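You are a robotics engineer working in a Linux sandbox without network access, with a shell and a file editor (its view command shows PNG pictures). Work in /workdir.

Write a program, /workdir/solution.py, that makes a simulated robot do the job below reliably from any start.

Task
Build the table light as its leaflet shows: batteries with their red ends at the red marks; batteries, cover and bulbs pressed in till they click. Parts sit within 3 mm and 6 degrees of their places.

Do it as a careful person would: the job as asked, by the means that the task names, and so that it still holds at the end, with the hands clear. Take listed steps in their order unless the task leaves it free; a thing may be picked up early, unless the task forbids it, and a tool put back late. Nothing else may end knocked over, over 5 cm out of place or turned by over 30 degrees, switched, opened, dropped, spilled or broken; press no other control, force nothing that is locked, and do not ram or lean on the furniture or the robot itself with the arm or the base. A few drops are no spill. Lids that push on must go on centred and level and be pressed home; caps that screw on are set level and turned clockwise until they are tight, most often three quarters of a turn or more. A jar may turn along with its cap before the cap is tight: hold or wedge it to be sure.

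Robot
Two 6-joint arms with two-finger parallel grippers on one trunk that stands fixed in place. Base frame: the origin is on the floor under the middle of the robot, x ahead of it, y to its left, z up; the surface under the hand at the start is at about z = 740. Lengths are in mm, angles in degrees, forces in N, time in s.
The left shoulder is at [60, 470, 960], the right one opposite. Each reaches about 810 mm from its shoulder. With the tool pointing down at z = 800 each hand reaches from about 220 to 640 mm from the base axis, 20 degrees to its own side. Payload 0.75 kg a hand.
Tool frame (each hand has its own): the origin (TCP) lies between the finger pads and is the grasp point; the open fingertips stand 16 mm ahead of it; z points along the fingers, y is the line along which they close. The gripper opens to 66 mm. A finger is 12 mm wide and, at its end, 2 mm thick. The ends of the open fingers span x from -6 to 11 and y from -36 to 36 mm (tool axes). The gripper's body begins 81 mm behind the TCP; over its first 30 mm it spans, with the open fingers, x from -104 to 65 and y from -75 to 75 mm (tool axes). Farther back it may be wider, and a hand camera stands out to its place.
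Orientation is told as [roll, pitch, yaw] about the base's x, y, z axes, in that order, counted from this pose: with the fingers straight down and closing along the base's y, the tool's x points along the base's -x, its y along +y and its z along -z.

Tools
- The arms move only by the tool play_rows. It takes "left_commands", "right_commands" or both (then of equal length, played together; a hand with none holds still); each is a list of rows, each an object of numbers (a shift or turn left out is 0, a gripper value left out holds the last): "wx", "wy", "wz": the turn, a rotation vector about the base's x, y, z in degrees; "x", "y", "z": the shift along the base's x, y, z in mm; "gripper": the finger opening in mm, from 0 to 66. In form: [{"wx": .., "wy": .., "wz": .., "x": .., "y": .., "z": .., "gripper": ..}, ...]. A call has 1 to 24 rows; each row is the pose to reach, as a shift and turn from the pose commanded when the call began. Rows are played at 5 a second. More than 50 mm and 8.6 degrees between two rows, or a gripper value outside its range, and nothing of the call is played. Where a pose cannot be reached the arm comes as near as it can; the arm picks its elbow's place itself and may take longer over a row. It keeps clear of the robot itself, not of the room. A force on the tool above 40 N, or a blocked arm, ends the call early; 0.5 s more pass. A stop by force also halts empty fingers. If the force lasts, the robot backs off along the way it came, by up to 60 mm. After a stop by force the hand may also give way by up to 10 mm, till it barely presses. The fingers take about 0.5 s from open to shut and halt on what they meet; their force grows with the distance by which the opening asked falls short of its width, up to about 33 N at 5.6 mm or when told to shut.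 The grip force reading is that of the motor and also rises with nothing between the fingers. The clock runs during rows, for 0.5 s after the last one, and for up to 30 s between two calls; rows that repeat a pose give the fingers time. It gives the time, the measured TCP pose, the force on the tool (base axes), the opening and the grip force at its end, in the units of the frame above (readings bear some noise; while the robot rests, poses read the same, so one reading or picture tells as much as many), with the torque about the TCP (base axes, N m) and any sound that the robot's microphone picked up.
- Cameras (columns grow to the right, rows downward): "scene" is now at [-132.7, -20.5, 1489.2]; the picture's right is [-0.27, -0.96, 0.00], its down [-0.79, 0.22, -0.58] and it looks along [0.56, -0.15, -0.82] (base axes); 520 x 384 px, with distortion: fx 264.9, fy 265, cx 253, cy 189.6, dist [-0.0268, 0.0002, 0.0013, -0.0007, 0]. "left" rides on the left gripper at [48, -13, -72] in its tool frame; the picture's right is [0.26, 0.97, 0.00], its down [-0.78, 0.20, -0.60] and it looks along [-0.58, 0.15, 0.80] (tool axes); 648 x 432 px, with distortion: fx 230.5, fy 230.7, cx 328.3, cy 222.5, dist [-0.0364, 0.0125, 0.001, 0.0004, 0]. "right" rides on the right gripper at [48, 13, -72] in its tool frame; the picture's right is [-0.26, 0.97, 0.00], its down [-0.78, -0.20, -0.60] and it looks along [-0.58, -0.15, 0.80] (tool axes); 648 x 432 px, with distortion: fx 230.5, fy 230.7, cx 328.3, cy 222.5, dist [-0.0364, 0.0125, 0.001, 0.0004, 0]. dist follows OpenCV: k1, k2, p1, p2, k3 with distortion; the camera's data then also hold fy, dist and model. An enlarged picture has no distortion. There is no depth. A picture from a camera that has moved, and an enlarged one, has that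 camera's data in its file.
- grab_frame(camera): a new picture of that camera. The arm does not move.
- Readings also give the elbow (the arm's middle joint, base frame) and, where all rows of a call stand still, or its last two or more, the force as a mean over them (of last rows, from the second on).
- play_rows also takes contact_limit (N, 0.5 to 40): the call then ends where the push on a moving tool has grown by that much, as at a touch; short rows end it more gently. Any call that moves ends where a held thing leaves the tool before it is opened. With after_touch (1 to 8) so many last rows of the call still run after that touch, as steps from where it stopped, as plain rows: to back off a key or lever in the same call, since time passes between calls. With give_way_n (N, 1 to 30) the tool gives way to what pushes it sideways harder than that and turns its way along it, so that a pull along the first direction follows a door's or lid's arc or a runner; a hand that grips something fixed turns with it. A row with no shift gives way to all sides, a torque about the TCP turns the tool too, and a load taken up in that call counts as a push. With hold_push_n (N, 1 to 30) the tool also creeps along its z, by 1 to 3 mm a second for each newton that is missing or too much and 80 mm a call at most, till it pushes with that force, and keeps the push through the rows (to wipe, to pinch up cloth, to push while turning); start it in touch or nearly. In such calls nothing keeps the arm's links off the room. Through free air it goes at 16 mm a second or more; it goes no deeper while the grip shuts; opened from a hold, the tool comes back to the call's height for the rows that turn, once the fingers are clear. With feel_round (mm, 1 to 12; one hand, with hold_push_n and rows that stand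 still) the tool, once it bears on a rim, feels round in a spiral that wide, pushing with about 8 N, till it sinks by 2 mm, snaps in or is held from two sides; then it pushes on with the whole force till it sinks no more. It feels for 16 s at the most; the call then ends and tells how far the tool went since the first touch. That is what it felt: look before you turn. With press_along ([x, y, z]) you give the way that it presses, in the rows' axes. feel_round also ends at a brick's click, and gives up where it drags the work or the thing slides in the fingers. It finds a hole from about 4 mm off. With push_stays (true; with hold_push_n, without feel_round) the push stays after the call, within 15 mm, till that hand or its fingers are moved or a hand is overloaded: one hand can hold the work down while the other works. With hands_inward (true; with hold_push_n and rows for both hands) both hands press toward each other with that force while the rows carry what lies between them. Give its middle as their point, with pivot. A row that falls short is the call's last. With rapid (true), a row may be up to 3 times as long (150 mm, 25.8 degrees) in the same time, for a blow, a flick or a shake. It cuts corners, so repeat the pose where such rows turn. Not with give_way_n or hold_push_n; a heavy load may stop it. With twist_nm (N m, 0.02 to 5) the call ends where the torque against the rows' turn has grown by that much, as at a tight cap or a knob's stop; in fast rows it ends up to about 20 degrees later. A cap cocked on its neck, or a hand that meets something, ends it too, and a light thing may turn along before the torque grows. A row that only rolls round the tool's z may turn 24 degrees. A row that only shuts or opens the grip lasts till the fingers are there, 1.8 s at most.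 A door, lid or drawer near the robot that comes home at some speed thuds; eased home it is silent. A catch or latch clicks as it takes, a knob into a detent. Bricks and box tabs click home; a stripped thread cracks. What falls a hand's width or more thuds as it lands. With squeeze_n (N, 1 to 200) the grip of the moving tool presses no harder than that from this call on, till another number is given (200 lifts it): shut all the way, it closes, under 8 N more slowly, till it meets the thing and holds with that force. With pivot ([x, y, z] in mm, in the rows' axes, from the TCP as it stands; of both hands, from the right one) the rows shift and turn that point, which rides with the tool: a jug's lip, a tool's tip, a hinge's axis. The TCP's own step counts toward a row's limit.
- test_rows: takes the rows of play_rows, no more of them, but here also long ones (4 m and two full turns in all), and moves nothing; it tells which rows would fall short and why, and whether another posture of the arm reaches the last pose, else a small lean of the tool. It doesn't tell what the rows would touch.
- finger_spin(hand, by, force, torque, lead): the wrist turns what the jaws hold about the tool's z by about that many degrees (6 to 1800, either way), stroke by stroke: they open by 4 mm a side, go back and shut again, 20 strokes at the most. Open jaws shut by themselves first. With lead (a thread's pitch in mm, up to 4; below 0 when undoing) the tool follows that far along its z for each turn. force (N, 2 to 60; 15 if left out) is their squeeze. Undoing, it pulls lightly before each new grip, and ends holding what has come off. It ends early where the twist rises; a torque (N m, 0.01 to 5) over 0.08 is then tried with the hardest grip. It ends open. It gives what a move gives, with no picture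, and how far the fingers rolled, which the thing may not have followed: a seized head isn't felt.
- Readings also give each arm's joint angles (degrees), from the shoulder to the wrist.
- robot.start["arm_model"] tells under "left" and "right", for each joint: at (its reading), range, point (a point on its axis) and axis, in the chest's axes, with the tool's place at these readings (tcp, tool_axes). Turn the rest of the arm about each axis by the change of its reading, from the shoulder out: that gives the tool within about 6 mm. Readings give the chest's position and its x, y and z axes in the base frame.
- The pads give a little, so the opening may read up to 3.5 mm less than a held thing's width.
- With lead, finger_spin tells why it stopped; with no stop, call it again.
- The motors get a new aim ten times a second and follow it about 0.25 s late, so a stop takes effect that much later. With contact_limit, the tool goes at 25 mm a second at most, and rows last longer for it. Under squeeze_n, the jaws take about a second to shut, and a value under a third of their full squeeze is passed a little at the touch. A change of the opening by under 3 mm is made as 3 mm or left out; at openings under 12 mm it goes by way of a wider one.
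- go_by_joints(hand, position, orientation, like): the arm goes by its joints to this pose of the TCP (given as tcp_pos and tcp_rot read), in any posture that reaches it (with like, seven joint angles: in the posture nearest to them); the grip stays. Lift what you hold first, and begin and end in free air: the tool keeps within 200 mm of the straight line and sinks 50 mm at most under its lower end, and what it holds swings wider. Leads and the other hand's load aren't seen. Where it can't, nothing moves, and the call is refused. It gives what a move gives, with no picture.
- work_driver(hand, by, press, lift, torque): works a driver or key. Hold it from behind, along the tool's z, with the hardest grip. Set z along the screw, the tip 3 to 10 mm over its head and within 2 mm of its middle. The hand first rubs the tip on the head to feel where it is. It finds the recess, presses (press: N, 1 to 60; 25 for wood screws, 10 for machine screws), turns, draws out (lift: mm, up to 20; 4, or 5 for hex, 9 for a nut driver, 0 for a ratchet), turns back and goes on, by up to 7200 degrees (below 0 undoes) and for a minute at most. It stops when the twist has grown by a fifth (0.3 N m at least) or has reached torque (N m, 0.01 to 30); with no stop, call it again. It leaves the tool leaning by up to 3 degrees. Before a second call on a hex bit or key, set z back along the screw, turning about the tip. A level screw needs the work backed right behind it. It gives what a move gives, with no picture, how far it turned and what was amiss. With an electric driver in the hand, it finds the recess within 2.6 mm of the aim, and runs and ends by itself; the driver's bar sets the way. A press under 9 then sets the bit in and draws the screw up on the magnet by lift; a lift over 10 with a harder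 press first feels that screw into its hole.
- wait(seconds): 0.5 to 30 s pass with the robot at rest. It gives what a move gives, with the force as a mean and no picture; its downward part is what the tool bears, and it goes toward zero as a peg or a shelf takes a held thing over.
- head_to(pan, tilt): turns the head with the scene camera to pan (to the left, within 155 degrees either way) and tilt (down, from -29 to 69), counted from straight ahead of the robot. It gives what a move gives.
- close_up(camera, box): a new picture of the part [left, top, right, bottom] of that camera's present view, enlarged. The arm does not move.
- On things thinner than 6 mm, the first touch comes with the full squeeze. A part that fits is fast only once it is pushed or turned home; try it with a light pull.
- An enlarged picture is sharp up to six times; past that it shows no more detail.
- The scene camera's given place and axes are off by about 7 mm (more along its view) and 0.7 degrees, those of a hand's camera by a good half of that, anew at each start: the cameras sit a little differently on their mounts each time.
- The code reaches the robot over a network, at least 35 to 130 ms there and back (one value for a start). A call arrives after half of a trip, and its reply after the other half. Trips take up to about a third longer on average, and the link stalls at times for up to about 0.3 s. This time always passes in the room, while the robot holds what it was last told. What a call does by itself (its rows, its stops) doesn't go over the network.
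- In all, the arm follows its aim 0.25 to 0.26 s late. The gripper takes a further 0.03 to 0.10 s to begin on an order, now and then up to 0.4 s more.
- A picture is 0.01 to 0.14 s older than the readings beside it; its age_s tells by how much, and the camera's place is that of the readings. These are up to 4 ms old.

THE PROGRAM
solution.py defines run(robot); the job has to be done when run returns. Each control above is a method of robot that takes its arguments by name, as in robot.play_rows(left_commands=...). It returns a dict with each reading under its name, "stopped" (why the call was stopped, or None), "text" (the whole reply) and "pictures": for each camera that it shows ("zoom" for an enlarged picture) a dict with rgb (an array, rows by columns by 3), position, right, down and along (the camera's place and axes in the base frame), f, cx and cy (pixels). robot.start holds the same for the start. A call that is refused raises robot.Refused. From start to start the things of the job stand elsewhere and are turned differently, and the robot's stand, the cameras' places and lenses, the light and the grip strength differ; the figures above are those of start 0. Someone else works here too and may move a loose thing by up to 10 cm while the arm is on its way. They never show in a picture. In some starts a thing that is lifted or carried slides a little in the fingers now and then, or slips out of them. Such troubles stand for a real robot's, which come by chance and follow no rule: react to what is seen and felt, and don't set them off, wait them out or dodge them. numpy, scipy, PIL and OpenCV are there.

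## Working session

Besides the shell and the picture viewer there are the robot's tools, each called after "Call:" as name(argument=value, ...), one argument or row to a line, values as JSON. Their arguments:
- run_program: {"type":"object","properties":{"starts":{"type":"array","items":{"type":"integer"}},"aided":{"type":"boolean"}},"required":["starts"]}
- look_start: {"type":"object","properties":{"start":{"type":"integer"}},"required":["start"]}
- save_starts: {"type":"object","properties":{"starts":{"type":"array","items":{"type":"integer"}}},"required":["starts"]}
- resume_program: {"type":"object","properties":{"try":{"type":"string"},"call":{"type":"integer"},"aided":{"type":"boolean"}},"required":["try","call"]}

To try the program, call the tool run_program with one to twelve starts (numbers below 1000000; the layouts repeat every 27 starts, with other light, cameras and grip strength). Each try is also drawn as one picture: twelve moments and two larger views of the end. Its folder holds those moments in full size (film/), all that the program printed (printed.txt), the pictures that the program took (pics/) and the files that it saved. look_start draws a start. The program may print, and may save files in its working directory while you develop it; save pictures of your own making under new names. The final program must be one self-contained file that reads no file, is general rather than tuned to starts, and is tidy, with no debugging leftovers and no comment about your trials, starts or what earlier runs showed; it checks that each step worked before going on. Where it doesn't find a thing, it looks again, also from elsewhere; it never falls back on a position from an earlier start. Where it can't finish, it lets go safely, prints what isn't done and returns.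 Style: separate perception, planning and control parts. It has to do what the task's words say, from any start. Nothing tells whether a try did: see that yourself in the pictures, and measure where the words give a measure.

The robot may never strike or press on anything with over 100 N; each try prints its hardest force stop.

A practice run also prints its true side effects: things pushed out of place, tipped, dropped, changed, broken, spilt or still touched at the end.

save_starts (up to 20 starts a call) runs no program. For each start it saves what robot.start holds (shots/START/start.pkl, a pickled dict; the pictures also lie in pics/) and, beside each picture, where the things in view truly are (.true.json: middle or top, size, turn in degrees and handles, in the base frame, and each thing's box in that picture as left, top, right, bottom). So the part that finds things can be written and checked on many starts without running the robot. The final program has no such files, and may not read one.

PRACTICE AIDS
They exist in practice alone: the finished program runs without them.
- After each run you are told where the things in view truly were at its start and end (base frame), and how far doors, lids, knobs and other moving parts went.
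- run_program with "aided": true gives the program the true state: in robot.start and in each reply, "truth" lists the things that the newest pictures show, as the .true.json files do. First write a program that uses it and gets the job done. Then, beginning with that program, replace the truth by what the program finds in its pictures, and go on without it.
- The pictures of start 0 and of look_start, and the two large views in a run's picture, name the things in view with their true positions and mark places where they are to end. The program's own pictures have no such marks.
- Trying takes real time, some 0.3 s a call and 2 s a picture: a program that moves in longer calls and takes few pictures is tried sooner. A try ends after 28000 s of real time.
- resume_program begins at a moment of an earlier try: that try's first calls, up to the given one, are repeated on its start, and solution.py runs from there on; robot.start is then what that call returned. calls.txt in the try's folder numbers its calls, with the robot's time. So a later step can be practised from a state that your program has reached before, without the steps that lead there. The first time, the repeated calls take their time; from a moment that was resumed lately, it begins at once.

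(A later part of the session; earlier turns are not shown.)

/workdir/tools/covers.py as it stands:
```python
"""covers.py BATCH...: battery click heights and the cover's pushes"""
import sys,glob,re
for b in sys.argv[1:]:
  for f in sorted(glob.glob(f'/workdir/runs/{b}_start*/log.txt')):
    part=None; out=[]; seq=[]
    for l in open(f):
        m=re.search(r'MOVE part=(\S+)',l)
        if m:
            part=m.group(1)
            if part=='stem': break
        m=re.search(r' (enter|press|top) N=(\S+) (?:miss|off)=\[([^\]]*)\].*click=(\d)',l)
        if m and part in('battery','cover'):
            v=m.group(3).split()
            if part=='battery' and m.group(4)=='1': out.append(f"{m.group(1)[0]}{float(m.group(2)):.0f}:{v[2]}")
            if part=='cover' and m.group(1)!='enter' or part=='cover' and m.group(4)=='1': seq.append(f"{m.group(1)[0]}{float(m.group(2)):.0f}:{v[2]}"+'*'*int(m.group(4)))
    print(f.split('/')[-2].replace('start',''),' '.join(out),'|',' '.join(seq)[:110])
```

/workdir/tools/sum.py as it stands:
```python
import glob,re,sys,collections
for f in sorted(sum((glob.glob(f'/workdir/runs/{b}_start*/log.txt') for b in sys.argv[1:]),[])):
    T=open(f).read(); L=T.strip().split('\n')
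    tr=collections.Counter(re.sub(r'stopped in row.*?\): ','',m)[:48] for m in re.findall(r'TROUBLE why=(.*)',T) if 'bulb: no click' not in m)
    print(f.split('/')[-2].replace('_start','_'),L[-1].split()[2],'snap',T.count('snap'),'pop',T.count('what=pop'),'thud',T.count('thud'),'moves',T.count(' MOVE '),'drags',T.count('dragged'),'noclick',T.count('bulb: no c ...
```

Call:
run_program(
  starts=[222,223,224,225,226,227,230,234,237,238,239,246],
  aided=true,
)

```text
start 222: the program ran to its end; ended at 1664 s after 1100 calls; force stops 0; side effects: none; picture: runs/047_start222/film.png
truly, at the start (base frame, mm): table light base middle [357.0, 32.0, 761.0], turned -162.0 degrees; short stem middle [290.0, 310.0, 779.0], turned 90.0 degrees; red shade middle [429.0, -297.0, 768.0], turned -139.0 degrees; medium stem middle [615.0, 358.0, 754.0], turned -52.0 degrees; yellow shade middle [524.0, -295.0, 768.0], turned 31.0 degrees; tall stem middle [222.0, 289.0, 790.0], turned -69.0 degrees; green shade middle [246.0, -321.0, 768.0], turned -127.0 degrees; medium stem middle [388.0, 335.0, 788.0], turned 120.0 degrees; purple shade middle [442.0, -151.0, 768.0], turned 77.0 degrees; short stem middle [445.0, 197.0, 778.0], turned -106.0 degrees; blue shade middle [502.0, -175.0, 768.0], turned -100.0 degrees; push-in bulb middle [522.0, 213.0, 755.0], turned 77.0 degrees; push-in bulb middle [493.0, 309.0, 755.0], turned 90.0 degrees; push-in bulb middle [243.0, 177.0, 751.0], turned -109.0 degrees; push-in bulb middle [537.0, 316.0, 755.0], turned 179.0 degrees; push-in bulb middle [596.0, 213.0, 747.0], turned -16.0 degrees
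truly, at the end (base frame, mm): table light base middle [357.0, 30.0, 761.0], turned -162.0 degrees; short stem middle [270.0, -27.0, 782.0], turned 91.0 degrees; red shade middle [461.0, 34.0, 817.0], turned 90.0 degrees; medium stem middle [413.0, 19.0, 792.0], turned -23.0 degrees; yellow shade middle [412.0, 19.0, 837.0], turned 100.0 degrees; green shade middle [366.0, 3.0, 857.0], turned 103.0 degrees; medium stem middle [318.0, -12.0, 792.0], turned 40.0 degrees; purple shade middle [318.0, -13.0, 837.0], turned 101.0 degrees; short stem middle [461.0, 34.0, 782.0], turned 177.0 degrees; blue shade middle [270.0, -28.0, 817.0], turned -69.0 degrees; push-in bulb middle [270.0, -27.0, 824.0], turned 58.0 degrees; push-in bulb middle [318.0, -12.0, 844.0], turned 142.0 degrees; push-in bulb middle [413.0, 19.0, 844.0], turned 63.0 degrees; push-in bulb middle [461.0, 34.0, 824.0], turned 2.0 degrees; battery middle [321.0, 47.0, 780.0], turned -163.0 degrees; battery cover middle [348.0, 56.0, 781.0], turned 18.0 degrees
the left arm stopped: stopped in row 7 (left hand): the held thing left the tool; the commanded pose is now the measured one
the left arm stopped: stopped in row 12 (left hand): the held thing left the tool; the commanded pose is now the measured one
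the left arm stopped: stopped in row 4 (left hand): the held thing left the tool; the commanded pose is now the measured one
bulb: not found where it was
bulb: not found where it was
bulb: no click here, so it is tried elsewhere
bulb: no click here, so it is tried elsewhere
bulb: no click here, so it is tried elsewhere
bulb: no click here, so it is tried elsewhere
bulb: no click here, so it is tried elsewhere
bulb: no click here, so it is tried elsewhere
bulb: no click here, so it is tried elsewhere
bulb: no click here, so it is tried elsewhere
The light is built.

start 223: the program ran to its end; ended at 1376 s after 830 calls; force stops 0; side effects: none; picture: runs/047_start223/film.png
truly, at the start (base frame, mm): table light base middle [398.0, -21.0, 761.0], turned 54.0 degrees; short stem middle [391.0, 230.0, 778.0], turned 16.0 degrees; red shade middle [434.0, -194.0, 768.0], turned 44.0 degrees; medium stem middle [226.0, 359.0, 780.0], turned -85.0 degrees; yellow shade middle [529.0, -334.0, 768.0], turned 62.0 degrees; tall stem middle [608.0, 277.0, 785.0], turned 15.0 degrees; green shade middle [342.0, -225.0, 768.0], turned -24.0 degrees; medium stem middle [224.0, 141.0, 780.0], turned 134.0 degrees; purple shade middle [219.0, -328.0, 764.0], turned -88.0 degrees; short stem middle [514.0, 240.0, 778.0], turned -21.0 degrees; blue shade middle [357.0, -395.0, 768.0], turned -139.0 degrees; push-in bulb middle [479.0, 365.0, 755.0], turned -131.0 degrees; push-in bulb middle [389.0, 368.0, 755.0], turned 161.0 degrees; push-in bulb middle [290.0, 332.0, 768.0], turned -71.0 degrees; push-in bulb middle [484.0, 307.0, 755.0], turned -162.0 degrees; push-in bulb middle [538.0, 395.0, 751.0], turned 112.0 degrees
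truly, at the end (base frame, mm): table light base middle [354.0, -37.0, 761.0], turned -16.0 degrees; short stem middle [458.0, -38.0, 782.0], turned -104.0 degrees; red shade middle [266.0, 17.0, 817.0], turned 92.0 degrees; medium stem middle [410.0, -24.0, 792.0], turned 47.0 degrees; yellow shade middle [314.0, 5.0, 837.0], turned 114.0 degrees; tall stem middle [362.0, -10.0, 802.0], turned 2.0 degrees; green shade middle [362.0, -10.0, 857.0], turned 37.0 degrees; purple shade middle [410.0, -25.0, 837.0], turned 82.0 degrees; short stem middle [266.0, 18.0, 782.0], turned 130.0 degrees; blue shade middle [459.0, -38.0, 817.0], turned 82.0 degrees; push-in bulb middle [410.0, -24.0, 844.0], turned 87.0 degrees; push-in bulb middle [362.0, -10.0, 864.0], turned -49.0 degrees; push-in bulb middle [314.0, 4.0, 844.0], turned 55.0 degrees; push-in bulb middle [266.0, 18.0, 824.0], turned 62.0 degrees; battery middle [319.0, -55.0, 781.0], turned -16.0 degrees; battery middle [374.0, -71.0, 780.0], turned -17.0 degrees
bulb: no click here, so it is tried elsewhere
bulb: no click here, so it is tried elsewhere
bulb: no click here, so it is tried elsewhere
bulb: no click here, so it is tried elsewhere
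bulb: no click here, so it is tried elsewhere
bulb: no click here, so it is tried elsewhere
The light is built.

start 224: the program ran to its end; ended at 1222 s after 796 calls; force stops 0; side effects: none; picture: runs/047_start224/film.png
truly, at the start (base frame, mm): table light base middle [356.0, 19.0, 761.0], turned -162.0 degrees; short stem middle [247.0, 172.0, 770.0], turned -43.0 degrees; red shade middle [224.0, -147.0, 764.0], turned -179.0 degrees; medium stem middle [432.0, 217.0, 765.0], turned -106.0 degrees; yellow shade middle [530.0, -211.0, 768.0], turned 111.0 degrees; tall stem middle [245.0, 407.0, 798.0], turned -180.0 degrees; green shade middle [404.0, -300.0, 768.0], turned 44.0 degrees; medium stem middle [221.0, 244.0, 780.0], turned 131.0 degrees; purple shade middle [474.0, -284.0, 768.0], turned -79.0 degrees; short stem middle [506.0, 298.0, 778.0], turned 163.0 degrees; blue shade middle [482.0, -117.0, 768.0], turned 89.0 degrees; push-in bulb middle [500.0, 422.0, 755.0], turned -76.0 degrees; push-in bulb middle [397.0, 431.0, 755.0], turned -102.0 degrees; push-in bulb middle [307.0, 171.0, 747.0], turned 174.0 degrees; push-in bulb middle [399.0, 318.0, 755.0], turned -131.0 degrees; push-in bulb middle [533.0, 345.0, 755.0], turned -5.0 degrees
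truly, at the end (base frame, mm): table light base middle [356.0, 19.0, 761.0], turned -162.0 degrees; red shade middle [460.0, 24.0, 817.0], turned 23.0 degrees; medium stem middle [318.0, -23.0, 792.0], turned -112.0 degrees; yellow shade middle [413.0, 8.0, 837.0], turned 161.0 degrees; tall stem middle [365.0, -7.0, 802.0], turned 81.0 degrees; green shade middle [365.0, -8.0, 857.0], turned 154.0 degrees; purple shade middle [318.0, -23.0, 837.0], turned 151.0 degrees; short stem middle [460.0, 24.0, 782.0], turned 54.0 degrees; blue shade middle [271.0, -39.0, 817.0], turned 69.0 degrees; push-in bulb middle [270.0, -38.0, 824.0], turned 100.0 degrees; push-in bulb middle [318.0, -23.0, 844.0], turned 160.0 degrees; push-in bulb middle [365.0, -7.0, 864.0], turned 68.0 degrees; push-in bulb middle [413.0, 8.0, 844.0], turned 62.0 degrees; push-in bulb middle [460.0, 24.0, 824.0], turned -118.0 degrees; battery middle [375.0, 54.0, 780.0], turned -161.0 degrees; battery middle [321.0, 36.0, 781.0], turned -162.0 degrees
bulb: no click here, so it is tried elsewhere
bulb: no click here, so it is tried elsewhere
bulb: no click here, so it is tried elsewhere
bulb: not found where it was
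bulb: no click here, so it is tried elsewhere
The light is built.

start 225: the program ran to its end; ended at 1438 s after 948 calls; force stops 0; side effects: none; picture: runs/047_start225/film.png
truly, at the start (base frame, mm): table light base middle [372.0, -23.0, 761.0], turned -141.0 degrees; short stem middle [241.0, 259.0, 778.0], turned -58.0 degrees; red shade middle [351.0, -395.0, 768.0], turned -34.0 degrees; medium stem middle [225.0, 361.0, 780.0], turned -26.0 degrees; yellow shade middle [228.0, -427.0, 764.0], turned 82.0 degrees; tall stem middle [400.0, 295.0, 798.0], turned -71.0 degrees; green shade middle [450.0, -276.0, 768.0], turned -172.0 degrees; medium stem middle [484.0, 219.0, 788.0], turned -3.0 degrees; purple shade middle [553.0, -182.0, 768.0], turned 65.0 degrees; short stem middle [227.0, 156.0, 770.0], turned 84.0 degrees; blue shade middle [441.0, -390.0, 768.0], turned 80.0 degrees; push-in bulb middle [456.0, 426.0, 747.0], turned -54.0 degrees; push-in bulb middle [344.0, 145.0, 755.0], turned 47.0 degrees; push-in bulb middle [504.0, 157.0, 755.0], turned 139.0 degrees; push-in bulb middle [480.0, 406.0, 747.0], turned -53.0 degrees; push-in bulb middle [582.0, 112.0, 747.0], turned 124.0 degrees
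truly, at the end (base frame, mm): table light base middle [370.0, -24.0, 761.0], turned -140.0 degrees; short stem middle [465.0, 20.0, 782.0], turned 30.0 degrees; red shade middle [465.0, 20.0, 817.0], turned 95.0 degrees; medium stem middle [350.0, -77.0, 792.0], turned 24.0 degrees; yellow shade middle [427.0, -13.0, 837.0], turned -79.0 degrees; tall stem middle [388.0, -45.0, 802.0], turned -52.0 degrees; green shade middle [389.0, -45.0, 857.0], turned 97.0 degrees; medium stem middle [426.0, -13.0, 792.0], turned 16.0 degrees; purple shade middle [350.0, -77.0, 837.0], turned 75.0 degrees; short stem middle [312.0, -111.0, 782.0], turned -176.0 degrees; blue shade middle [312.0, -111.0, 817.0], turned -1.0 degrees; push-in bulb middle [312.0, -111.0, 824.0], turned -4.0 degrees; push-in bulb middle [426.0, -13.0, 844.0], turned 77.0 degrees; push-in bulb middle [388.0, -45.0, 864.0], turned 77.0 degrees; push-in bulb middle [350.0, -77.0, 844.0], turned -157.0 degrees; push-in bulb middle [465.0, 20.0, 824.0], turned 123.0 degrees
bulb: no click here, so it is tried elsewhere
bulb: no click here, so it is tried elsewhere
bulb: no click here, so it is tried elsewhere
bulb: no click here, so it is tried elsewhere
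The light is built.

start 226: the simulator could not run this start; take another

start 227: the program ran to its end; ended at 1423 s after 910 calls; force stops 0; side effects: none; picture: runs/047_start227/film.png
truly, at the start (base frame, mm): table light base middle [500.0, 18.0, 761.0], turned 32.0 degrees; short stem middle [285.0, 306.0, 758.0], turned 98.0 degrees; red shade middle [330.0, -246.0, 768.0], turned -26.0 degrees; medium stem middle [453.0, 317.0, 788.0], turned 3.0 degrees; yellow shade middle [604.0, -160.0, 768.0], turned 46.0 degrees; tall stem middle [288.0, 376.0, 798.0], turned -35.0 degrees; green shade middle [319.0, -328.0, 768.0], turned -125.0 degrees; medium stem middle [340.0, 238.0, 789.0], turned 90.0 degrees; purple shade middle [315.0, -165.0, 768.0], turned -143.0 degrees; short stem middle [405.0, 191.0, 778.0], turned 73.0 degrees; blue shade middle [418.0, -335.0, 768.0], turned -12.0 degrees; push-in bulb middle [460.0, 468.0, 747.0], turned -76.0 degrees; push-in bulb middle [304.0, 123.0, 747.0], turned -90.0 degrees; push-in bulb middle [613.0, 393.0, 755.0], turned 40.0 degrees; push-in bulb middle [303.0, 427.0, 755.0], turned -112.0 degrees; push-in bulb middle [550.0, 309.0, 755.0], turned -53.0 degrees
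truly, at the end (base frame, mm): table light base middle [410.0, -17.0, 761.0], turned -7.0 degrees; short stem middle [512.0, -2.0, 782.0], turned -38.0 degrees; red shade middle [315.0, 24.0, 817.0], turned 44.0 degrees; medium stem middle [463.0, 4.0, 792.0], turned 75.0 degrees; yellow shade middle [364.0, 16.0, 837.0], turned 25.0 degrees; tall stem middle [413.0, 11.0, 802.0], turned 87.0 degrees; green shade middle [414.0, 10.0, 857.0], turned 116.0 degrees; medium stem middle [364.0, 17.0, 792.0], turned -129.0 degrees; purple shade middle [462.0, 4.0, 837.0], turned 58.0 degrees; short stem middle [314.0, 24.0, 782.0], turned 104.0 degrees; blue shade middle [513.0, -2.0, 817.0], turned -164.0 degrees; push-in bulb middle [512.0, -2.0, 824.0], turned -157.0 degrees; push-in bulb middle [463.0, 4.0, 844.0], turned 179.0 degrees; push-in bulb middle [413.0, 11.0, 864.0], turned 53.0 degrees; push-in bulb middle [364.0, 17.0, 844.0], turned -119.0 degrees; push-in bulb middle [314.0, 24.0, 824.0], turned 77.0 degrees
bulb: no click here, so it is tried elsewhere
bulb: no click here, so it is tried elsewhere
bulb: no click here, so it is tried elsewhere
bulb: no click here, so it is tried elsewhere
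bulb: no click here, so it is tried elsewhere
The light is built.

start 230: the program ran to its end; ended at 1162 s after 745 calls; force stops 0; side effects: none; picture: runs/047_start230/film.png
truly, at the start (base frame, mm): table light base middle [389.0, -66.0, 761.0], turned -17.0 degrees; short stem middle [429.0, 293.0, 767.0], turned 120.0 degrees; red shade middle [396.0, -473.0, 768.0], turned -132.0 degrees; medium stem middle [424.0, 103.0, 788.0], turned 5.0 degrees; yellow shade middle [547.0, -348.0, 768.0], turned -31.0 degrees; tall stem middle [491.0, 348.0, 790.0], turned -86.0 degrees; green shade middle [225.0, -419.0, 766.0], turned 120.0 degrees; medium stem middle [222.0, 251.0, 780.0], turned 106.0 degrees; purple shade middle [559.0, -244.0, 768.0], turned 29.0 degrees; short stem middle [287.0, 84.0, 778.0], turned 98.0 degrees; blue shade middle [369.0, -308.0, 768.0], turned -75.0 degrees; push-in bulb middle [504.0, 287.0, 755.0], turned 88.0 degrees; push-in bulb middle [513.0, 201.0, 755.0], turned 37.0 degrees; push-in bulb middle [492.0, 169.0, 755.0], turned 120.0 degrees; push-in bulb middle [204.0, 202.0, 747.0], turned 91.0 degrees; push-in bulb middle [223.0, 105.0, 747.0], turned -104.0 degrees
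truly, at the end (base frame, mm): table light base middle [387.0, -66.0, 761.0], turned -18.0 degrees; short stem middle [300.0, -10.0, 782.0], turned -20.0 degrees; red shade middle [300.0, -10.0, 817.0], turned 98.0 degrees; medium stem middle [442.0, -55.0, 792.0], turned -55.0 degrees; yellow shade middle [348.0, -25.0, 837.0], turned -40.0 degrees; green shade middle [396.0, -40.0, 857.0], turned -76.0 degrees; medium stem middle [348.0, -24.0, 792.0], turned -113.0 degrees; purple shade middle [442.0, -55.0, 837.0], turned -3.0 degrees; short stem middle [490.0, -70.0, 782.0], turned 67.0 degrees; blue shade middle [490.0, -71.0, 817.0], turned 145.0 degrees; push-in bulb middle [490.0, -70.0, 824.0], turned 93.0 degrees; push-in bulb middle [348.0, -24.0, 844.0], turned 11.0 degrees; push-in bulb middle [395.0, -40.0, 864.0], turned -175.0 degrees; push-in bulb middle [442.0, -55.0, 844.0], turned 81.0 degrees; push-in bulb middle [300.0, -10.0, 824.0], turned 54.0 degrees; battery middle [351.0, -83.0, 780.0], turned -18.0 degrees
bulb: no click here, so it is tried elsewhere
The light is built.

start 234: the program ran to its end; ended at 1393 s after 937 calls; force stops 0; side effects: none; picture: runs/047_start234/film.png
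truly, at the start (base frame, mm): table light base middle [530.0, -52.0, 761.0], turned 12.0 degrees; short stem middle [321.0, 144.0, 770.0], turned 147.0 degrees; red shade middle [340.0, -244.0, 768.0], turned -157.0 degrees; medium stem middle [633.0, 235.0, 788.0], turned -137.0 degrees; yellow shade middle [416.0, -215.0, 768.0], turned 31.0 degrees; tall stem middle [493.0, 206.0, 798.0], turned -122.0 degrees; green shade middle [482.0, -229.0, 768.0], turned -30.0 degrees; medium stem middle [429.0, 121.0, 780.0], turned 19.0 degrees; purple shade middle [473.0, -405.0, 768.0], turned 111.0 degrees; short stem middle [605.0, 414.0, 754.0], turned 170.0 degrees; blue shade middle [475.0, -321.0, 768.0], turned -154.0 degrees; push-in bulb middle [574.0, 227.0, 755.0], turned 144.0 degrees; push-in bulb middle [582.0, 306.0, 755.0], turned 155.0 degrees; push-in bulb middle [600.0, 155.0, 755.0], turned -144.0 degrees; push-in bulb middle [514.0, 116.0, 747.0], turned -80.0 degrees; push-in bulb middle [495.0, 352.0, 755.0], turned 168.0 degrees
truly, at the end (base frame, mm): table light base middle [431.0, -22.0, 761.0], turned 85.0 degrees; short stem middle [413.0, 79.0, 782.0], turned 150.0 degrees; red shade middle [395.0, -120.0, 817.0], turned 133.0 degrees; medium stem middle [399.0, -69.0, 792.0], turned -166.0 degrees; yellow shade middle [399.0, -69.0, 837.0], turned -29.0 degrees; tall stem middle [404.0, -20.0, 802.0], turned -112.0 degrees; green shade middle [404.0, -19.0, 857.0], turned -60.0 degrees; medium stem middle [408.0, 30.0, 792.0], turned -141.0 degrees; purple shade middle [408.0, 30.0, 837.0], turned 81.0 degrees; short stem middle [394.0, -120.0, 782.0], turned 29.0 degrees; blue shade middle [412.0, 79.0, 817.0], turned 167.0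 degrees; push-in bulb middle [394.0, -120.0, 824.0], turned 156.0 degrees; push-in bulb middle [399.0, -69.0, 844.0], turned -136.0 degrees; push-in bulb middle [404.0, -20.0, 864.0], turned 57.0 degrees; push-in bulb middle [408.0, 30.0, 844.0], turned 38.0 degrees; push-in bulb middle [413.0, 79.0, 824.0], turned 38.0 degrees
bulb: no click here, so it is tried elsewhere
bulb: no click here, so it is tried elsewhere
The light is built.

start 237: the program ran to its end; ended at 1486 s after 1022 calls; force stops 0; side effects: none; picture: runs/047_start237/film.png
truly, at the start (base frame, mm): table light base middle [512.0, -31.0, 761.0], turned 23.0 degrees; short stem middle [390.0, 260.0, 779.0], turned 90.0 degrees; red shade middle [600.0, -289.0, 768.0], turned -179.0 degrees; medium stem middle [321.0, 253.0, 780.0], turned 96.0 degrees; yellow shade middle [359.0, -411.0, 768.0], turned -74.0 degrees; tall stem middle [661.0, 244.0, 798.0], turned 43.0 degrees; green shade middle [658.0, -304.0, 768.0], turned -130.0 degrees; medium stem middle [585.0, 327.0, 788.0], turned 174.0 degrees; purple shade middle [670.0, -237.0, 768.0], turned -108.0 degrees; short stem middle [641.0, 150.0, 778.0], turned 93.0 degrees; blue shade middle [418.0, -385.0, 768.0], turned -167.0 degrees; push-in bulb middle [338.0, 190.0, 755.0], turned -112.0 degrees; push-in bulb middle [375.0, 121.0, 747.0], turned 3.0 degrees; push-in bulb middle [494.0, 283.0, 755.0], turned 21.0 degrees; push-in bulb middle [349.0, 356.0, 755.0], turned 167.0 degrees; battery middle [582.0, 141.0, 755.0], turned 9.0 degrees
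truly, at the end (base frame, mm): table light base middle [435.0, -17.0, 761.0], turned 90.0 degrees; short stem middle [408.0, 83.0, 782.0], turned -110.0 degrees; red shade middle [406.0, -117.0, 817.0], turned -99.0 degrees; medium stem middle [408.0, 33.0, 792.0], turned -54.0 degrees; yellow shade middle [406.0, -67.0, 837.0], turned -115.0 degrees; tall stem middle [408.0, -17.0, 802.0], turned -19.0 degrees; green shade middle [407.0, -17.0, 857.0], turned -74.0 degrees; medium stem middle [407.0, -67.0, 792.0], turned 71.0 degrees; purple shade middle [408.0, 34.0, 837.0], turned -9.0 degrees; short stem middle [407.0, -117.0, 782.0], turned 61.0 degrees; blue shade middle [408.0, 83.0, 817.0], turned 72.0 degrees; push-in bulb middle [407.0, -117.0, 824.0], turned -178.0 degrees; push-in bulb middle [407.0, -67.0, 844.0], turned -171.0 degrees; push-in bulb middle [408.0, -17.0, 864.0], turned -163.0 degrees; push-in bulb middle [408.0, 33.0, 844.0], turned 73.0 degrees; push-in bulb middle [408.0, 83.0, 824.0], turned 123.0 degrees
the fingers met something on the way down
bulb: no click here, so it is tried elsewhere
bulb: no click here, so it is tried elsewhere
bulb: no click here, so it is tried elsewhere
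The light is built.

start 238: the program ran to its end; ended at 1376 s after 876 calls; force stops 0; side effects: none; picture: runs/047_start238/film.png
truly, at the start (base frame, mm): table light base middle [492.0, -82.0, 761.0], turned 87.0 degrees; short stem middle [542.0, 237.0, 778.0], turned -31.0 degrees; red shade middle [529.0, -300.0, 768.0], turned -36.0 degrees; medium stem middle [512.0, 67.0, 774.0], turned -31.0 degrees; yellow shade middle [665.0, -367.0, 768.0], turned -73.0 degrees; tall stem middle [440.0, 282.0, 799.0], turned 90.0 degrees; green shade middle [602.0, -262.0, 768.0], turned 112.0 degrees; medium stem middle [440.0, 138.0, 789.0], turned 90.0 degrees; purple shade middle [583.0, -386.0, 768.0], turned -139.0 degrees; short stem middle [377.0, 182.0, 770.0], turned -157.0 degrees; blue shade middle [490.0, -424.0, 768.0], turned -73.0 degrees; push-in bulb middle [656.0, 194.0, 755.0], turned -131.0 degrees; push-in bulb middle [371.0, 229.0, 747.0], turned -164.0 degrees; push-in bulb middle [420.0, 383.0, 747.0], turned -104.0 degrees; push-in bulb middle [394.0, 74.0, 747.0], turned -46.0 degrees; push-in bulb middle [629.0, 344.0, 747.0], turned 174.0 degrees
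truly, at the end (base frame, mm): table light base middle [459.0, -81.0, 761.0], turned 98.0 degrees; short stem middle [417.0, 14.0, 782.0], turned 68.0 degrees; red shade middle [443.0, -184.0, 817.0], turned -6.0 degrees; medium stem middle [437.0, -134.0, 792.0], turned -145.0 degrees; yellow shade middle [437.0, -134.0, 837.0], turned 18.0 degrees; tall stem middle [431.0, -85.0, 802.0], turned -60.0 degrees; green shade middle [430.0, -85.0, 857.0], turned 163.0 degrees; medium stem middle [424.0, -36.0, 792.0], turned -8.0 degrees; purple shade middle [424.0, -35.0, 837.0], turned -60.0 degrees; short stem middle [444.0, -184.0, 782.0], turned 104.0 degrees; blue shade middle [417.0, 14.0, 817.0], turned -94.0 degrees; push-in bulb middle [417.0, 14.0, 824.0], turned 102.0 degrees; push-in bulb middle [424.0, -36.0, 844.0], turned -33.0 degrees; push-in bulb middle [431.0, -85.0, 864.0], turned 59.0 degrees; push-in bulb middle [437.0, -134.0, 844.0], turned -77.0 degrees; push-in bulb middle [444.0, -184.0, 824.0], turned -35.0 degrees
stem: not found where it was
The light is built.

start 239: the program ran to its end; ended at 1450 s after 938 calls; force stops 0; side effects: none; picture: runs/047_start239/film.png
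truly, at the start (base frame, mm): table light base middle [466.0, -57.0, 761.0], turned -9.0 degrees; short stem middle [506.0, 304.0, 778.0], turned -93.0 degrees; red shade middle [655.0, -290.0, 768.0], turned 100.0 degrees; medium stem middle [455.0, 246.0, 789.0], turned 90.0 degrees; yellow shade middle [551.0, -409.0, 768.0], turned -68.0 degrees; tall stem middle [342.0, 313.0, 798.0], turned -127.0 degrees; green shade middle [621.0, -401.0, 768.0], turned -31.0 degrees; medium stem middle [620.0, 91.0, 788.0], turned 95.0 degrees; purple shade middle [396.0, -328.0, 768.0], turned 32.0 degrees; short stem middle [673.0, 303.0, 778.0], turned 20.0 degrees; blue shade middle [327.0, -398.0, 764.0], turned 159.0 degrees; push-in bulb middle [478.0, 90.0, 755.0], turned 177.0 degrees; push-in bulb middle [502.0, 250.0, 755.0], turned -134.0 degrees; push-in bulb middle [560.0, 220.0, 755.0], turned -162.0 degrees; push-in bulb middle [423.0, 69.0, 747.0], turned -102.0 degrees; push-in bulb middle [575.0, 277.0, 755.0], turned -153.0 degrees
truly, at the end (base frame, mm): table light base middle [443.0, -31.0, 761.0], turned -11.0 degrees; short stem middle [351.0, 16.0, 782.0], turned -93.0 degrees; red shade middle [351.0, 15.0, 817.0], turned 89.0 degrees; medium stem middle [400.0, 6.0, 792.0], turned -159.0 degrees; yellow shade middle [401.0, 6.0, 837.0], turned -121.0 degrees; tall stem middle [449.0, -4.0, 802.0], turned -17.0 degrees; green shade middle [449.0, -4.0, 857.0], turned -41.0 degrees; medium stem middle [498.0, -13.0, 792.0], turned 76.0 degrees; purple shade middle [499.0, -13.0, 837.0], turned -89.0 degrees; short stem middle [547.0, -23.0, 782.0], turned 20.0 degrees; blue shade middle [546.0, -23.0, 817.0], turned 65.0 degrees; push-in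 bulb middle [351.0, 16.0, 824.0], turned -142.0 degrees; push-in bulb middle [498.0, -13.0, 844.0], turned 63.0 degrees; push-in bulb middle [449.0, -4.0, 864.0], turned 63.0 degrees; push-in bulb middle [400.0, 6.0, 844.0], turned 173.0 degrees; push-in bulb middle [547.0, -23.0, 824.0], turned 66.0 degrees
bulb: not found where it was
bulb: no click here, so it is tried elsewhere
bulb: no click here, so it is tried elsewhere
bulb: no click here, so it is tried elsewhere
the fingers met something on the way down
The light is built.

start 246: the program ran to its end; ended at 1273 s after 824 calls; force stops 0; side effects: none; picture: runs/047_start246/film.png
truly, at the start (base frame, mm): table light base middle [558.0, 10.0, 761.0], turned -179.0 degrees; short stem middle [572.0, 350.0, 778.0], turned 93.0 degrees; red shade middle [398.0, -278.0, 768.0], turned -132.0 degrees; medium stem middle [328.0, 445.0, 780.0], turned 69.0 degrees; yellow shade middle [651.0, -137.0, 768.0], turned 14.0 degrees; tall stem middle [325.0, 321.0, 790.0], turned 150.0 degrees; green shade middle [465.0, -274.0, 768.0], turned -100.0 degrees; medium stem middle [409.0, 215.0, 789.0], turned 92.0 degrees; purple shade middle [526.0, -115.0, 768.0], turned 21.0 degrees; short stem middle [420.0, 152.0, 758.0], turned -14.0 degrees; blue shade middle [394.0, -142.0, 768.0], turned -32.0 degrees; push-in bulb middle [676.0, 391.0, 755.0], turned -49.0 degrees; push-in bulb middle [586.0, 227.0, 755.0], turned -77.0 degrees; push-in bulb middle [558.0, 414.0, 755.0], turned -124.0 degrees; push-in bulb middle [649.0, 336.0, 755.0], turned 153.0 degrees; push-in bulb middle [512.0, 218.0, 755.0], turned 127.0 degrees
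truly, at the end (base frame, mm): table light base middle [494.0, 28.0, 761.0], turned -156.0 degrees; short stem middle [414.0, -38.0, 782.0], turned -6.0 degrees; red shade middle [597.0, 43.0, 817.0], turned -133.0 degrees; medium stem middle [460.0, -18.0, 792.0], turned 160.0 degrees; yellow shade middle [552.0, 23.0, 837.0], turned -16.0 degrees; tall stem middle [505.0, 3.0, 802.0], turned 71.0 degrees; green shade middle [505.0, 3.0, 857.0], turned 11.0 degrees; medium stem middle [551.0, 23.0, 792.0], turned 13.0 degrees; purple shade middle [460.0, -18.0, 837.0], turned 11.0 degrees; short stem middle [597.0, 43.0, 782.0], turned -43.0 degrees; blue shade middle [414.0, -38.0, 817.0], turned -130.0 degrees; push-in bulb middle [597.0, 43.0, 824.0], turned 93.0 degrees; push-in bulb middle [551.0, 23.0, 844.0], turned 119.0 degrees; push-in bulb middle [505.0, 3.0, 864.0], turned 168.0 degrees; push-in bulb middle [460.0, -18.0, 844.0], turned 180.0 degrees; push-in bulb middle [414.0, -38.0, 824.0], turned -170.0 degrees
base: not found where it was
bulb: no click here, so it is tried elsewhere
The light is built.
```

```bash
cd /workdir; rm -rf /tmp/src_047; cp -r src /tmp/src_047; python3 tools/sum.py 047 2>&1 | cut -c1-220; python3 tools/covers.py 047; for f in runs/047_start*/log.txt; do echo -n "$(grep -c 'what=snap' $f) "; done; echo; grep -h "heard" runs/047_start*/log.txt | sed 's/.*what=//' | sort | uniq -c
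```

```text
047_222 1663s snap 8 pop 0 thud 0 moves 23 drags 0 noclick 8 {'the left arm stopped: the held thing left the to': 3, 'bulb: not found where it was': 2}
047_223 1374s snap 8 pop 0 thud 0 moves 19 drags 1 noclick 6 {}
047_224 1222s snap 8 pop 0 thud 0 moves 19 drags 0 noclick 4 {'bulb: not found where it was': 1}
047_225 1438s snap 8 pop 0 thud 0 moves 21 drags 0 noclick 4 {}
047_226 733s snap 3 pop 0 thud 2 moves 8 drags 1 noclick 0 {'stem: not found where it was': 1}
047_227 1422s snap 8 pop 0 thud 0 moves 20 drags 1 noclick 5 {}
047_230 1161s snap 8 pop 0 thud 0 moves 19 drags 0 noclick 1 {}
047_234 1392s snap 8 pop 0 thud 0 moves 20 drags 1 noclick 2 {}
047_237 1486s snap 8 pop 0 thud 0 moves 21 drags 1 noclick 3 {'the fingers met something on the way down': 1}
047_238 1375s snap 8 pop 0 thud 0 moves 23 drags 1 noclick 0 {'stem: not found where it was': 1}
047_239 1449s snap 8 pop 0 thud 0 moves 21 drags 1 noclick 3 {'bulb: not found where it was': 1, 'the fingers met something on the way down': 1}
047_246 1272s snap 8 pop 0 thud 0 moves 20 drags 1 noclick 1 {'base: not found where it was': 1}
047_222 p5:2.0 p11:-0.7 | p5:1.4 p10:0.6 p15:0.4 t8:-0.6 t20:-2.1*
047_223 p6:0.7 p15:0.0 | p7:1.9 p15:0.5*
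047_224 p7:2.2 p15:-0.5 | p7:1.2 p15:0.6*
047_225 p15:0.5 p15:-1.6 | p7:3.2 p15:3.2 p22:-0.0*
047_226 p7:1.1 p7:1.1 | p7:1.4 p15:-0.3*
047_227 p13:-0.5 p14:0.1 | p6:3.5 p13:3.5 p20:0.3*
047_230 p15:-0.4 p15:0.4 | p7:1.3 p15:0.4*
047_234 p6:1.7 p21:1.7 | p6:0.7 p14:-0.9*
047_237 p13:2.4 p13:-0.9 | p6:1.4 p13:1.0 p19:0.9 t8:-0.9 t20:-2.2*
047_238 p7:1.6 p7:0.9 | p7:2.6 p15:2.5 p22:-0.4*
047_239 p17:-0.5 p12:-1.0 | p5:1.7 p12:1.5 p17:0.9*
047_246 p7:0.2 p15:0.7 | p7:1.9 p15:0.2*
8 8 8 8 3 8 8 8 8 8 8 8 
     91 snap
      1 thud, thud
```

```bash
cd /workdir; grep -E "MOVE|TROUBLE|STOP|heard|search|inspect| grip " runs/047_start222/log.txt | cut -c1-165 | sed -n 1,90p
```

```text
51 c47 62s search missing={} doubtful=stem[222. 290.]0.52
52 c47 62s MOVE part=battery at=[562 421 755] arm=left cost=0.50 to=[400 74 779] seat=True
56 c50 95s inspect d=[-1.1 -0.0 -0.1 -0.1 0.4 -0.1] over=-0.78 grip=[0.0 90 0.0] w=14.00 open=26.00 cost=0.53
69 c61 108s grip miss=[1.8 -0.0 -0.7 0.3 0.8 0.0] width=12.90 f=[-3.6 0.4 2.1] ff=23.10
89 c76 127s heard what=snap
91 c79 131s MOVE part=battery at=[223 376 752] arm=left cost=3.11 to=[345 57 779] seat=True
95 c81 136s inspect d=[0.3 -0.7 -0.0 0.0 0.0 -0.1] over=-0.29 grip=[-0.0 -120 -0.0] w=14.00 open=20.00 cost=2.94
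106 c89 146s grip miss=[1.6 -0.2 -0.0 -0.4 0.8 0.1] width=12.60 f=[-3.3 0.9 2.2] ff=22.50
145 c119 189s heard what=snap
148 c133 198s MOVE part=cover at=[336 -296 759] arm=right cost=0.65 to=[350 58 770] seat=True
152 c135 203s inspect d=[0.2 0.2 0.3 -0.3 0.6 0.0] over=0.21 grip=[0.0 9.0 0.0] w=29.00 open=41.00 cost=0.66
162 c143 212s grip miss=[-0.8 0.7 0.4 -0.5 0.3 0.6] width=28.30 f=[-3.6 -1.8 2.6] ff=23.00
195 c169 244s heard what=snap
198 c185 257s MOVE part=stem at=[444 197 778] arm=left cost=0.11 to=[461 35 752] seat=True
202 c187 269s inspect d=[0.8 0.2 -0.0 0.3 -0.4 0.0] over=-0.54 grip=[0.0 -25 0.0] w=39.00 open=51.00 cost=0.15
212 c195 280s grip miss=[0.1 -0.4 0.4 0.5 0.2 0.4] width=37.80 f=[-4.3 4.7 2.1] ff=22.90
237 c211 299s MOVE part=stem at=[290 311 778] arm=left cost=0.27 to=[269 -26 752] seat=True
241 c213 309s inspect d=[0.5 -0.6 0.4 0.8 -0.1 0.0] over=0.00 grip=[0.0 -25 0.0] w=39.00 open=51.00 cost=0.46
250 c220 319s grip miss=[-0.3 -0.3 -0.1 -0.2 0.5 -0.6] width=37.40 f=[0.0 0.5 2.8] ff=22.80
275 c236 337s MOVE part=stem at=[387 335 789] arm=left cost=0.10 to=[317 -11.0 752] seat=True
279 c238 347s inspect d=[1.4 -0.2 -0.8 0.4 -1.6 0.0] over=-0.74 grip=[0.0 -25 0.0] w=39.00 open=51.00 cost=0.16
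289 c246 358s grip miss=[0.6 0.7 -0.6 0.1 0.6 -0.4] width=37.80 f=[-1.5 -0.6 2.9] ff=22.70
316 c264 380s MOVE part=stem at=[222 290 790] arm=left cost=0.13 to=[364 3.0 752] seat=True
320 c266 387s inspect d=[0.5 -0.6 0.0 -0.0 0.1 -0.0] over=-0.26 grip=[0.0 -25 0.0] w=39.00 open=51.00 cost=0.15
332 c276 400s grip miss=[-0.3 -0.4 0.5 -0.6 0.0 -0.6] width=37.80 f=[-0.4 -0.5 3.8] ff=22.90
360 c296 426s MOVE part=stem at=[615 358 758] arm=left cost=4.48 to=[326 382 772] seat=False
364 c298 431s inspect d=[0.9 0.8 -3.5 0.1 -0.7 -0.5] over=-1.10 grip=[-0.0 -90 -0.0] w=14.80 open=26.80 cost=4.58
375 c307 442s grip miss=[0.1 0.2 0.6 -0.1 -0.1 -0.5] width=13.60 f=[1.1 -1.0 6.3] ff=23.30
378 c310 447s STOP why=stopped in row 7 (left hand): the held thing left the tool; the commanded pose is now the measured one text=time: 446.8
379 c310 447s TROUBLE why=the left arm stopped: stopped in row 7 (left hand): the held thing left the tool; the commanded pose is now the measured one
388 c327 459s search missing={} doubtful=stem[524. 371.]0.30
392 c329 462s search missing={}
393 c329 462s MOVE part=stem at=[526 373 766] arm=left cost=4.61 to=[325 322 772] seat=False
397 c331 467s inspect d=[0.6 -0.3 0.7 0.9 1.7 0.0] over=-0.85 grip=[-0.0 -90 -0.0] w=14.80 open=26.80 cost=4.65
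407 c339 478s grip miss=[0.2 0.3 0.8 -0.4 0.1 -1.1] width=14.00 f=[1.2 0.4 6.9] ff=23.40
410 c342 483s STOP why=stopped in row 12 (left hand): the held thing left the tool; the commanded pose is now the measured one text=time: 482.9
411 c342 483s TROUBLE why=the left arm stopped: stopped in row 12 (left hand): the held thing left the tool; the commanded pose is now the measured one
421 c359 497s search missing={}
422 c359 497s MOVE part=stem at=[308 296 781] arm=left cost=0.68 to=[414 19.0 752] seat=True
426 c361 503s inspect d=[-0.3 -0.5 -0.2 0.3 -0.0 0.3] over=-0.30 grip=[0.0 -35 0.0] w=39.00 open=51.00 cost=0.70
437 c370 514s grip miss=[-0.1 -0.5 0.3 0.8 0.8 -0.7] width=37.40 f=[-3.2 2.8 1.5] ff=23.10
440 c373 518s STOP why=stopped in row 4 (left hand): the held thing left the tool; the commanded pose is now the measured one text=time: 518.3
441 c373 518s TROUBLE why=the left arm stopped: stopped in row 4 (left hand): the held thing left the tool; the commanded pose is now the measured one
450 c390 531s search missing={}
451 c390 531s MOVE part=stem at=[303 265 782] arm=left cost=1.92 to=[414 19.0 752] seat=True
455 c392 537s inspect d=[-0.3 -0.2 0.0 0.0 0.1 0.3] over=-0.74 grip=[0.0 -43 0.0] w=39.00 open=51.00 cost=1.89
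471 c407 554s grip miss=[0.3 -1.5 1.8 0.8 0.6 -0.2] width=37.80 f=[0.7 -0.8 -0.1] ff=23.60
497 c434 579s MOVE part=bulb at=[525 215 755] arm=left cost=1.11 to=[366 4.0 844] seat=True
504 c438 595s TROUBLE why=bulb: not found where it was
509 c451 605s search missing={}
510 c451 605s MOVE part=bulb at=[539 318 755] arm=left cost=1.14 to=[366 4.0 844] seat=True
517 c455 616s TROUBLE why=bulb: not found where it was
522 c468 625s search missing={}
523 c468 625s MOVE part=bulb at=[534 145 747] arm=left cost=1.38 to=[366 4.0 844] seat=True
527 c470 636s inspect d=[-1.8 -0.5 0.1 -1.0 0.7 -0.9] over=0.64 grip=[0.0 -62 0.0] w=15.00 open=27.00 cost=1.45
539 c480 648s grip miss=[-0.1 -0.7 0.9 -0.5 -0.7 -0.7] width=13.60 f=[-6.1 2.3 4.6] ff=23.40
563 c497 671s TROUBLE why=bulb: no click here, so it is tried elsewhere
609 c535 716s TROUBLE why=bulb: no click here, so it is tried elsewhere
642 c562 752s heard what=snap
644 c567 760s MOVE part=bulb at=[496 311 755] arm=left cost=1.51 to=[365 1.0 844] seat=True
648 c569 770s inspect d=[-2.7 -1.3 0.3 -0.8 -1.6 0.1] over=0.19 grip=[0.0 -62 0.0] w=15.00 open=27.00 cost=1.45
658 c577 785s grip miss=[-1.8 0.1 -0.7 -0.1 0.4 -0.9] width=13.60 f=[-0.2 0.2 3.3] ff=23.40
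682 c594 864s TROUBLE why=bulb: no click here, so it is tried elsewhere
724 c632 1012s grip miss=[-0.2 -0.6 1.0 -1.4 -0.3 -0.7] width=14.00 f=[-1.4 5.3 1.3] ff=23.30
729 c636 1038s TROUBLE why=bulb: no click here, so it is tried elsewhere
780 c683 1116s grip miss=[-0.3 0.4 -1.6 -0.8 -1.0 0.0] width=13.60 f=[1.1 -0.6 0.8] ff=22.80
785 c687 1120s TROUBLE why=bulb: no click here, so it is tried elsewhere
826 c723 1161s grip miss=[1.4 -0.2 0.0 -0.5 -0.4 -0.8] width=13.60 f=[-3.7 3.1 1.5] ff=23.40
831 c725 1163s TROUBLE why=bulb: no click here, so it is tried elsewhere
865 c753 1200s heard what=snap
867 c758 1208s MOVE part=bulb at=[412 168 748] arm=left cost=1.72 to=[366 2.0 844] seat=True
871 c760 1215s inspect d=[0.1 -0.7 -0.1 0.6 -0.4 0.5] over=0.55 grip=[0.0 -70 0.0] w=15.00 open=27.00 cost=1.90
882 c769 1226s grip miss=[1.0 -1.4 0.7 -1.0 -0.6 -0.1] width=13.60 f=[-2.1 0.6 2.4] ff=23.20
905 c785 1247s TROUBLE why=bulb: no click here, so it is tried elsewhere
938 c811 1276s heard what=snap
940 c816 1283s MOVE part=bulb at=[597 214 748] arm=left cost=2.20 to=[364 4.0 844] seat=True
945 c818 1289s inspect d=[-0.5 -0.5 -0.4 3.0 -0.8 2.3] over=0.52 grip=[0.0 -62 0.0] w=15.00 open=27.00 cost=2.60
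958 c828 1301s grip miss=[-0.7 -1.4 0.1 -0.1 -0.6 -0.3] width=13.60 f=[-8.6 3.8 3.4] ff=23.10
981 c844 1323s TROUBLE why=bulb: no click here, so it is tried elsewhere
1014 c870 1353s heard what=snap
1016 c875 1360s MOVE part=bulb at=[242 178 751] arm=left cost=3.68 to=[364 4.0 844] seat=True
1020 c878 1369s inspect d=[-0.3 -0.7 -0.0 -0.1 -0.2 0.6] over=0.96 grip=[0.0 90 0.0] w=15.00 open=21.00 cost=3.69
1030 c886 1379s grip miss=[1.3 1.1 1.2 -0.1 -0.3 0.4] width=13.60 f=[4.0 -2.4 7.3] ff=23.30
1065 c915 1417s heard what=snap
1069 c931 1428s MOVE part=blue shade at=[504 -175 768] arm=right cost=0.17 to=[271 -27 798] seat=True
1073 c933 1440s inspect d=[-1.4 -0.2 0.1 0.2 0.2 0.0] over=0.32 grip=[0.0 -10.0 0.0] w=37.50 open=49.50 cost=0.24
1083 c941 1451s grip miss=[0.7 0.4 -1.8 -0.5 0.5 -0.5] width=37.10 f=[-2.2 -1.4 1.5] ff=11.10
1112 c961 1475s MOVE part=red shade at=[430 -297 768] arm=right cost=1.73 to=[460 34 798] seat=True
1116 c963 1482s inspect d=[-0.6 -0.3 0.5 0.3 2.3 -0.0] over=0.15 grip=[0.0 25 0.0] w=37.50 open=49.50 cost=2.73
1120 c965 1486s inspect d=[0.7 -0.4 -0.4 -0.4 -2.3 0.0] over=0.34 grip=[0.0 25 0.0] w=37.50 open=49.50 cost=2.73
```

```bash
cd /workdir && cat tools/final.sh && ls src && df -h . | tail -1 && tail -30 runs/047_start226/log.txt
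```

```text
#!/bin/sh
# final.sh [out]: sources without practice lines -> solution.py
cd /workdir; cat src/*.py | grep -v '#D$' > ${1:-solution.py}; python3 -m py_compile ${1:-solution.py}
a_geom.py
b_shapes.py
c_things.py
d_arm.py
e_track.py
f_calib.py
g_eyes.py
h_paint.py
i_find.py
i_gauge.py
i_world.py
j_room.py
k_plan.py
m_control.py
n_scout.py
o_carry.py
p_build.py
/dev/vda        252G   46G   36G  56% /
458 c420 604s tour hand=left q=[30 6.0 87 12.0 78 92] ok=[]
461 c423 608s tour hand=right q=[-5.0 21 62 14.0 114 27] ok=[]
464 c425 611s tour hand=right q=[-5.0 22 67 15.0 93 97] ok=[]
467 c427 614s tour hand=right q=[10.0 -5.0 103 3.0 98 -9.0] ok=[]
470 c429 616s tour hand=right q=[11.0 -5.0 99 0.0 87 -8.0] ok=[]
471 c429 616s search missing={'stem': 1} doubtful=bulb[200. 117.]0.31
474 c432 630s tour hand=left q=[47 2.0 115 21 65 4.0] ok=[]
477 c435 635s tour hand=right q=[29 53 33 20.0 85 58] ok=[]
480 c437 637s tour hand=right q=[52 43 52 18.0 101 58] ok=[]
483 c440 642s tour hand=left q=[-8.0 12.0 101 18.0 55 45] ok=[]
484 c440 642s search missing={'stem': 1} doubtful=bulb[202. 118.]0.45
487 c443 654s tour hand=right q=[29 52 34 20.0 84 57] ok=[]
490 c445 656s tour hand=right q=[53 43 51 18.0 102 59] ok=[]
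493 c448 660s tour hand=left q=[-31 -22 138 15.0 76 26] ok=[]
494 c448 660s search missing={'stem': 1} doubtful=bulb[202. 118.]0.48
497 c450 672s tour hand=left q=[15.0 13.0 99 11.0 49 70] ok=[]
500 c453 677s tour hand=right q=[36 45 47 22 93 16.0] ok=[]
503 c456 682s tour hand=left q=[-8.0 12.0 101 19.0 55 20.0] ok=[]
504 c456 682s search missing={'stem': 1} doubtful=bulb[202. 118.]0.48
505 c467 690s base share=0.82 place=[391.2 -87.4 -18.1]
506 c467 690s checkfree name=bulb share=0.50 n=114
509 c469 695s tour hand=left q=[26 6.0 83 15.0 83 113] ok=[]
512 c471 697s tour hand=left q=[34 19.0 72 -1.0 74 145] ok=[]
515 c473 699s tour hand=left q=[47 -14.0 112 7.0 71 84] ok=[]
518 c475 701s tour hand=left q=[31 3.0 92 12.0 76 68] ok=[]
521 c478 708s tour hand=right q=[-13.0 -0.0 91 20.0 95 65] ok=[]
524 c480 720s tour hand=right q=[-1.0 6.0 90 12.0 75 145] ok=[]
527 c482 730s tour hand=right q=[-10.0 -24 121 15.0 86 113] ok=[]
530 c484 733s tour hand=right q=[-4.0 -18.0 116 14.0 73 118] ok=[]
531 c484 733s search missing={'stem': 1} doubtful=bulb[200. 117.]0.38
```

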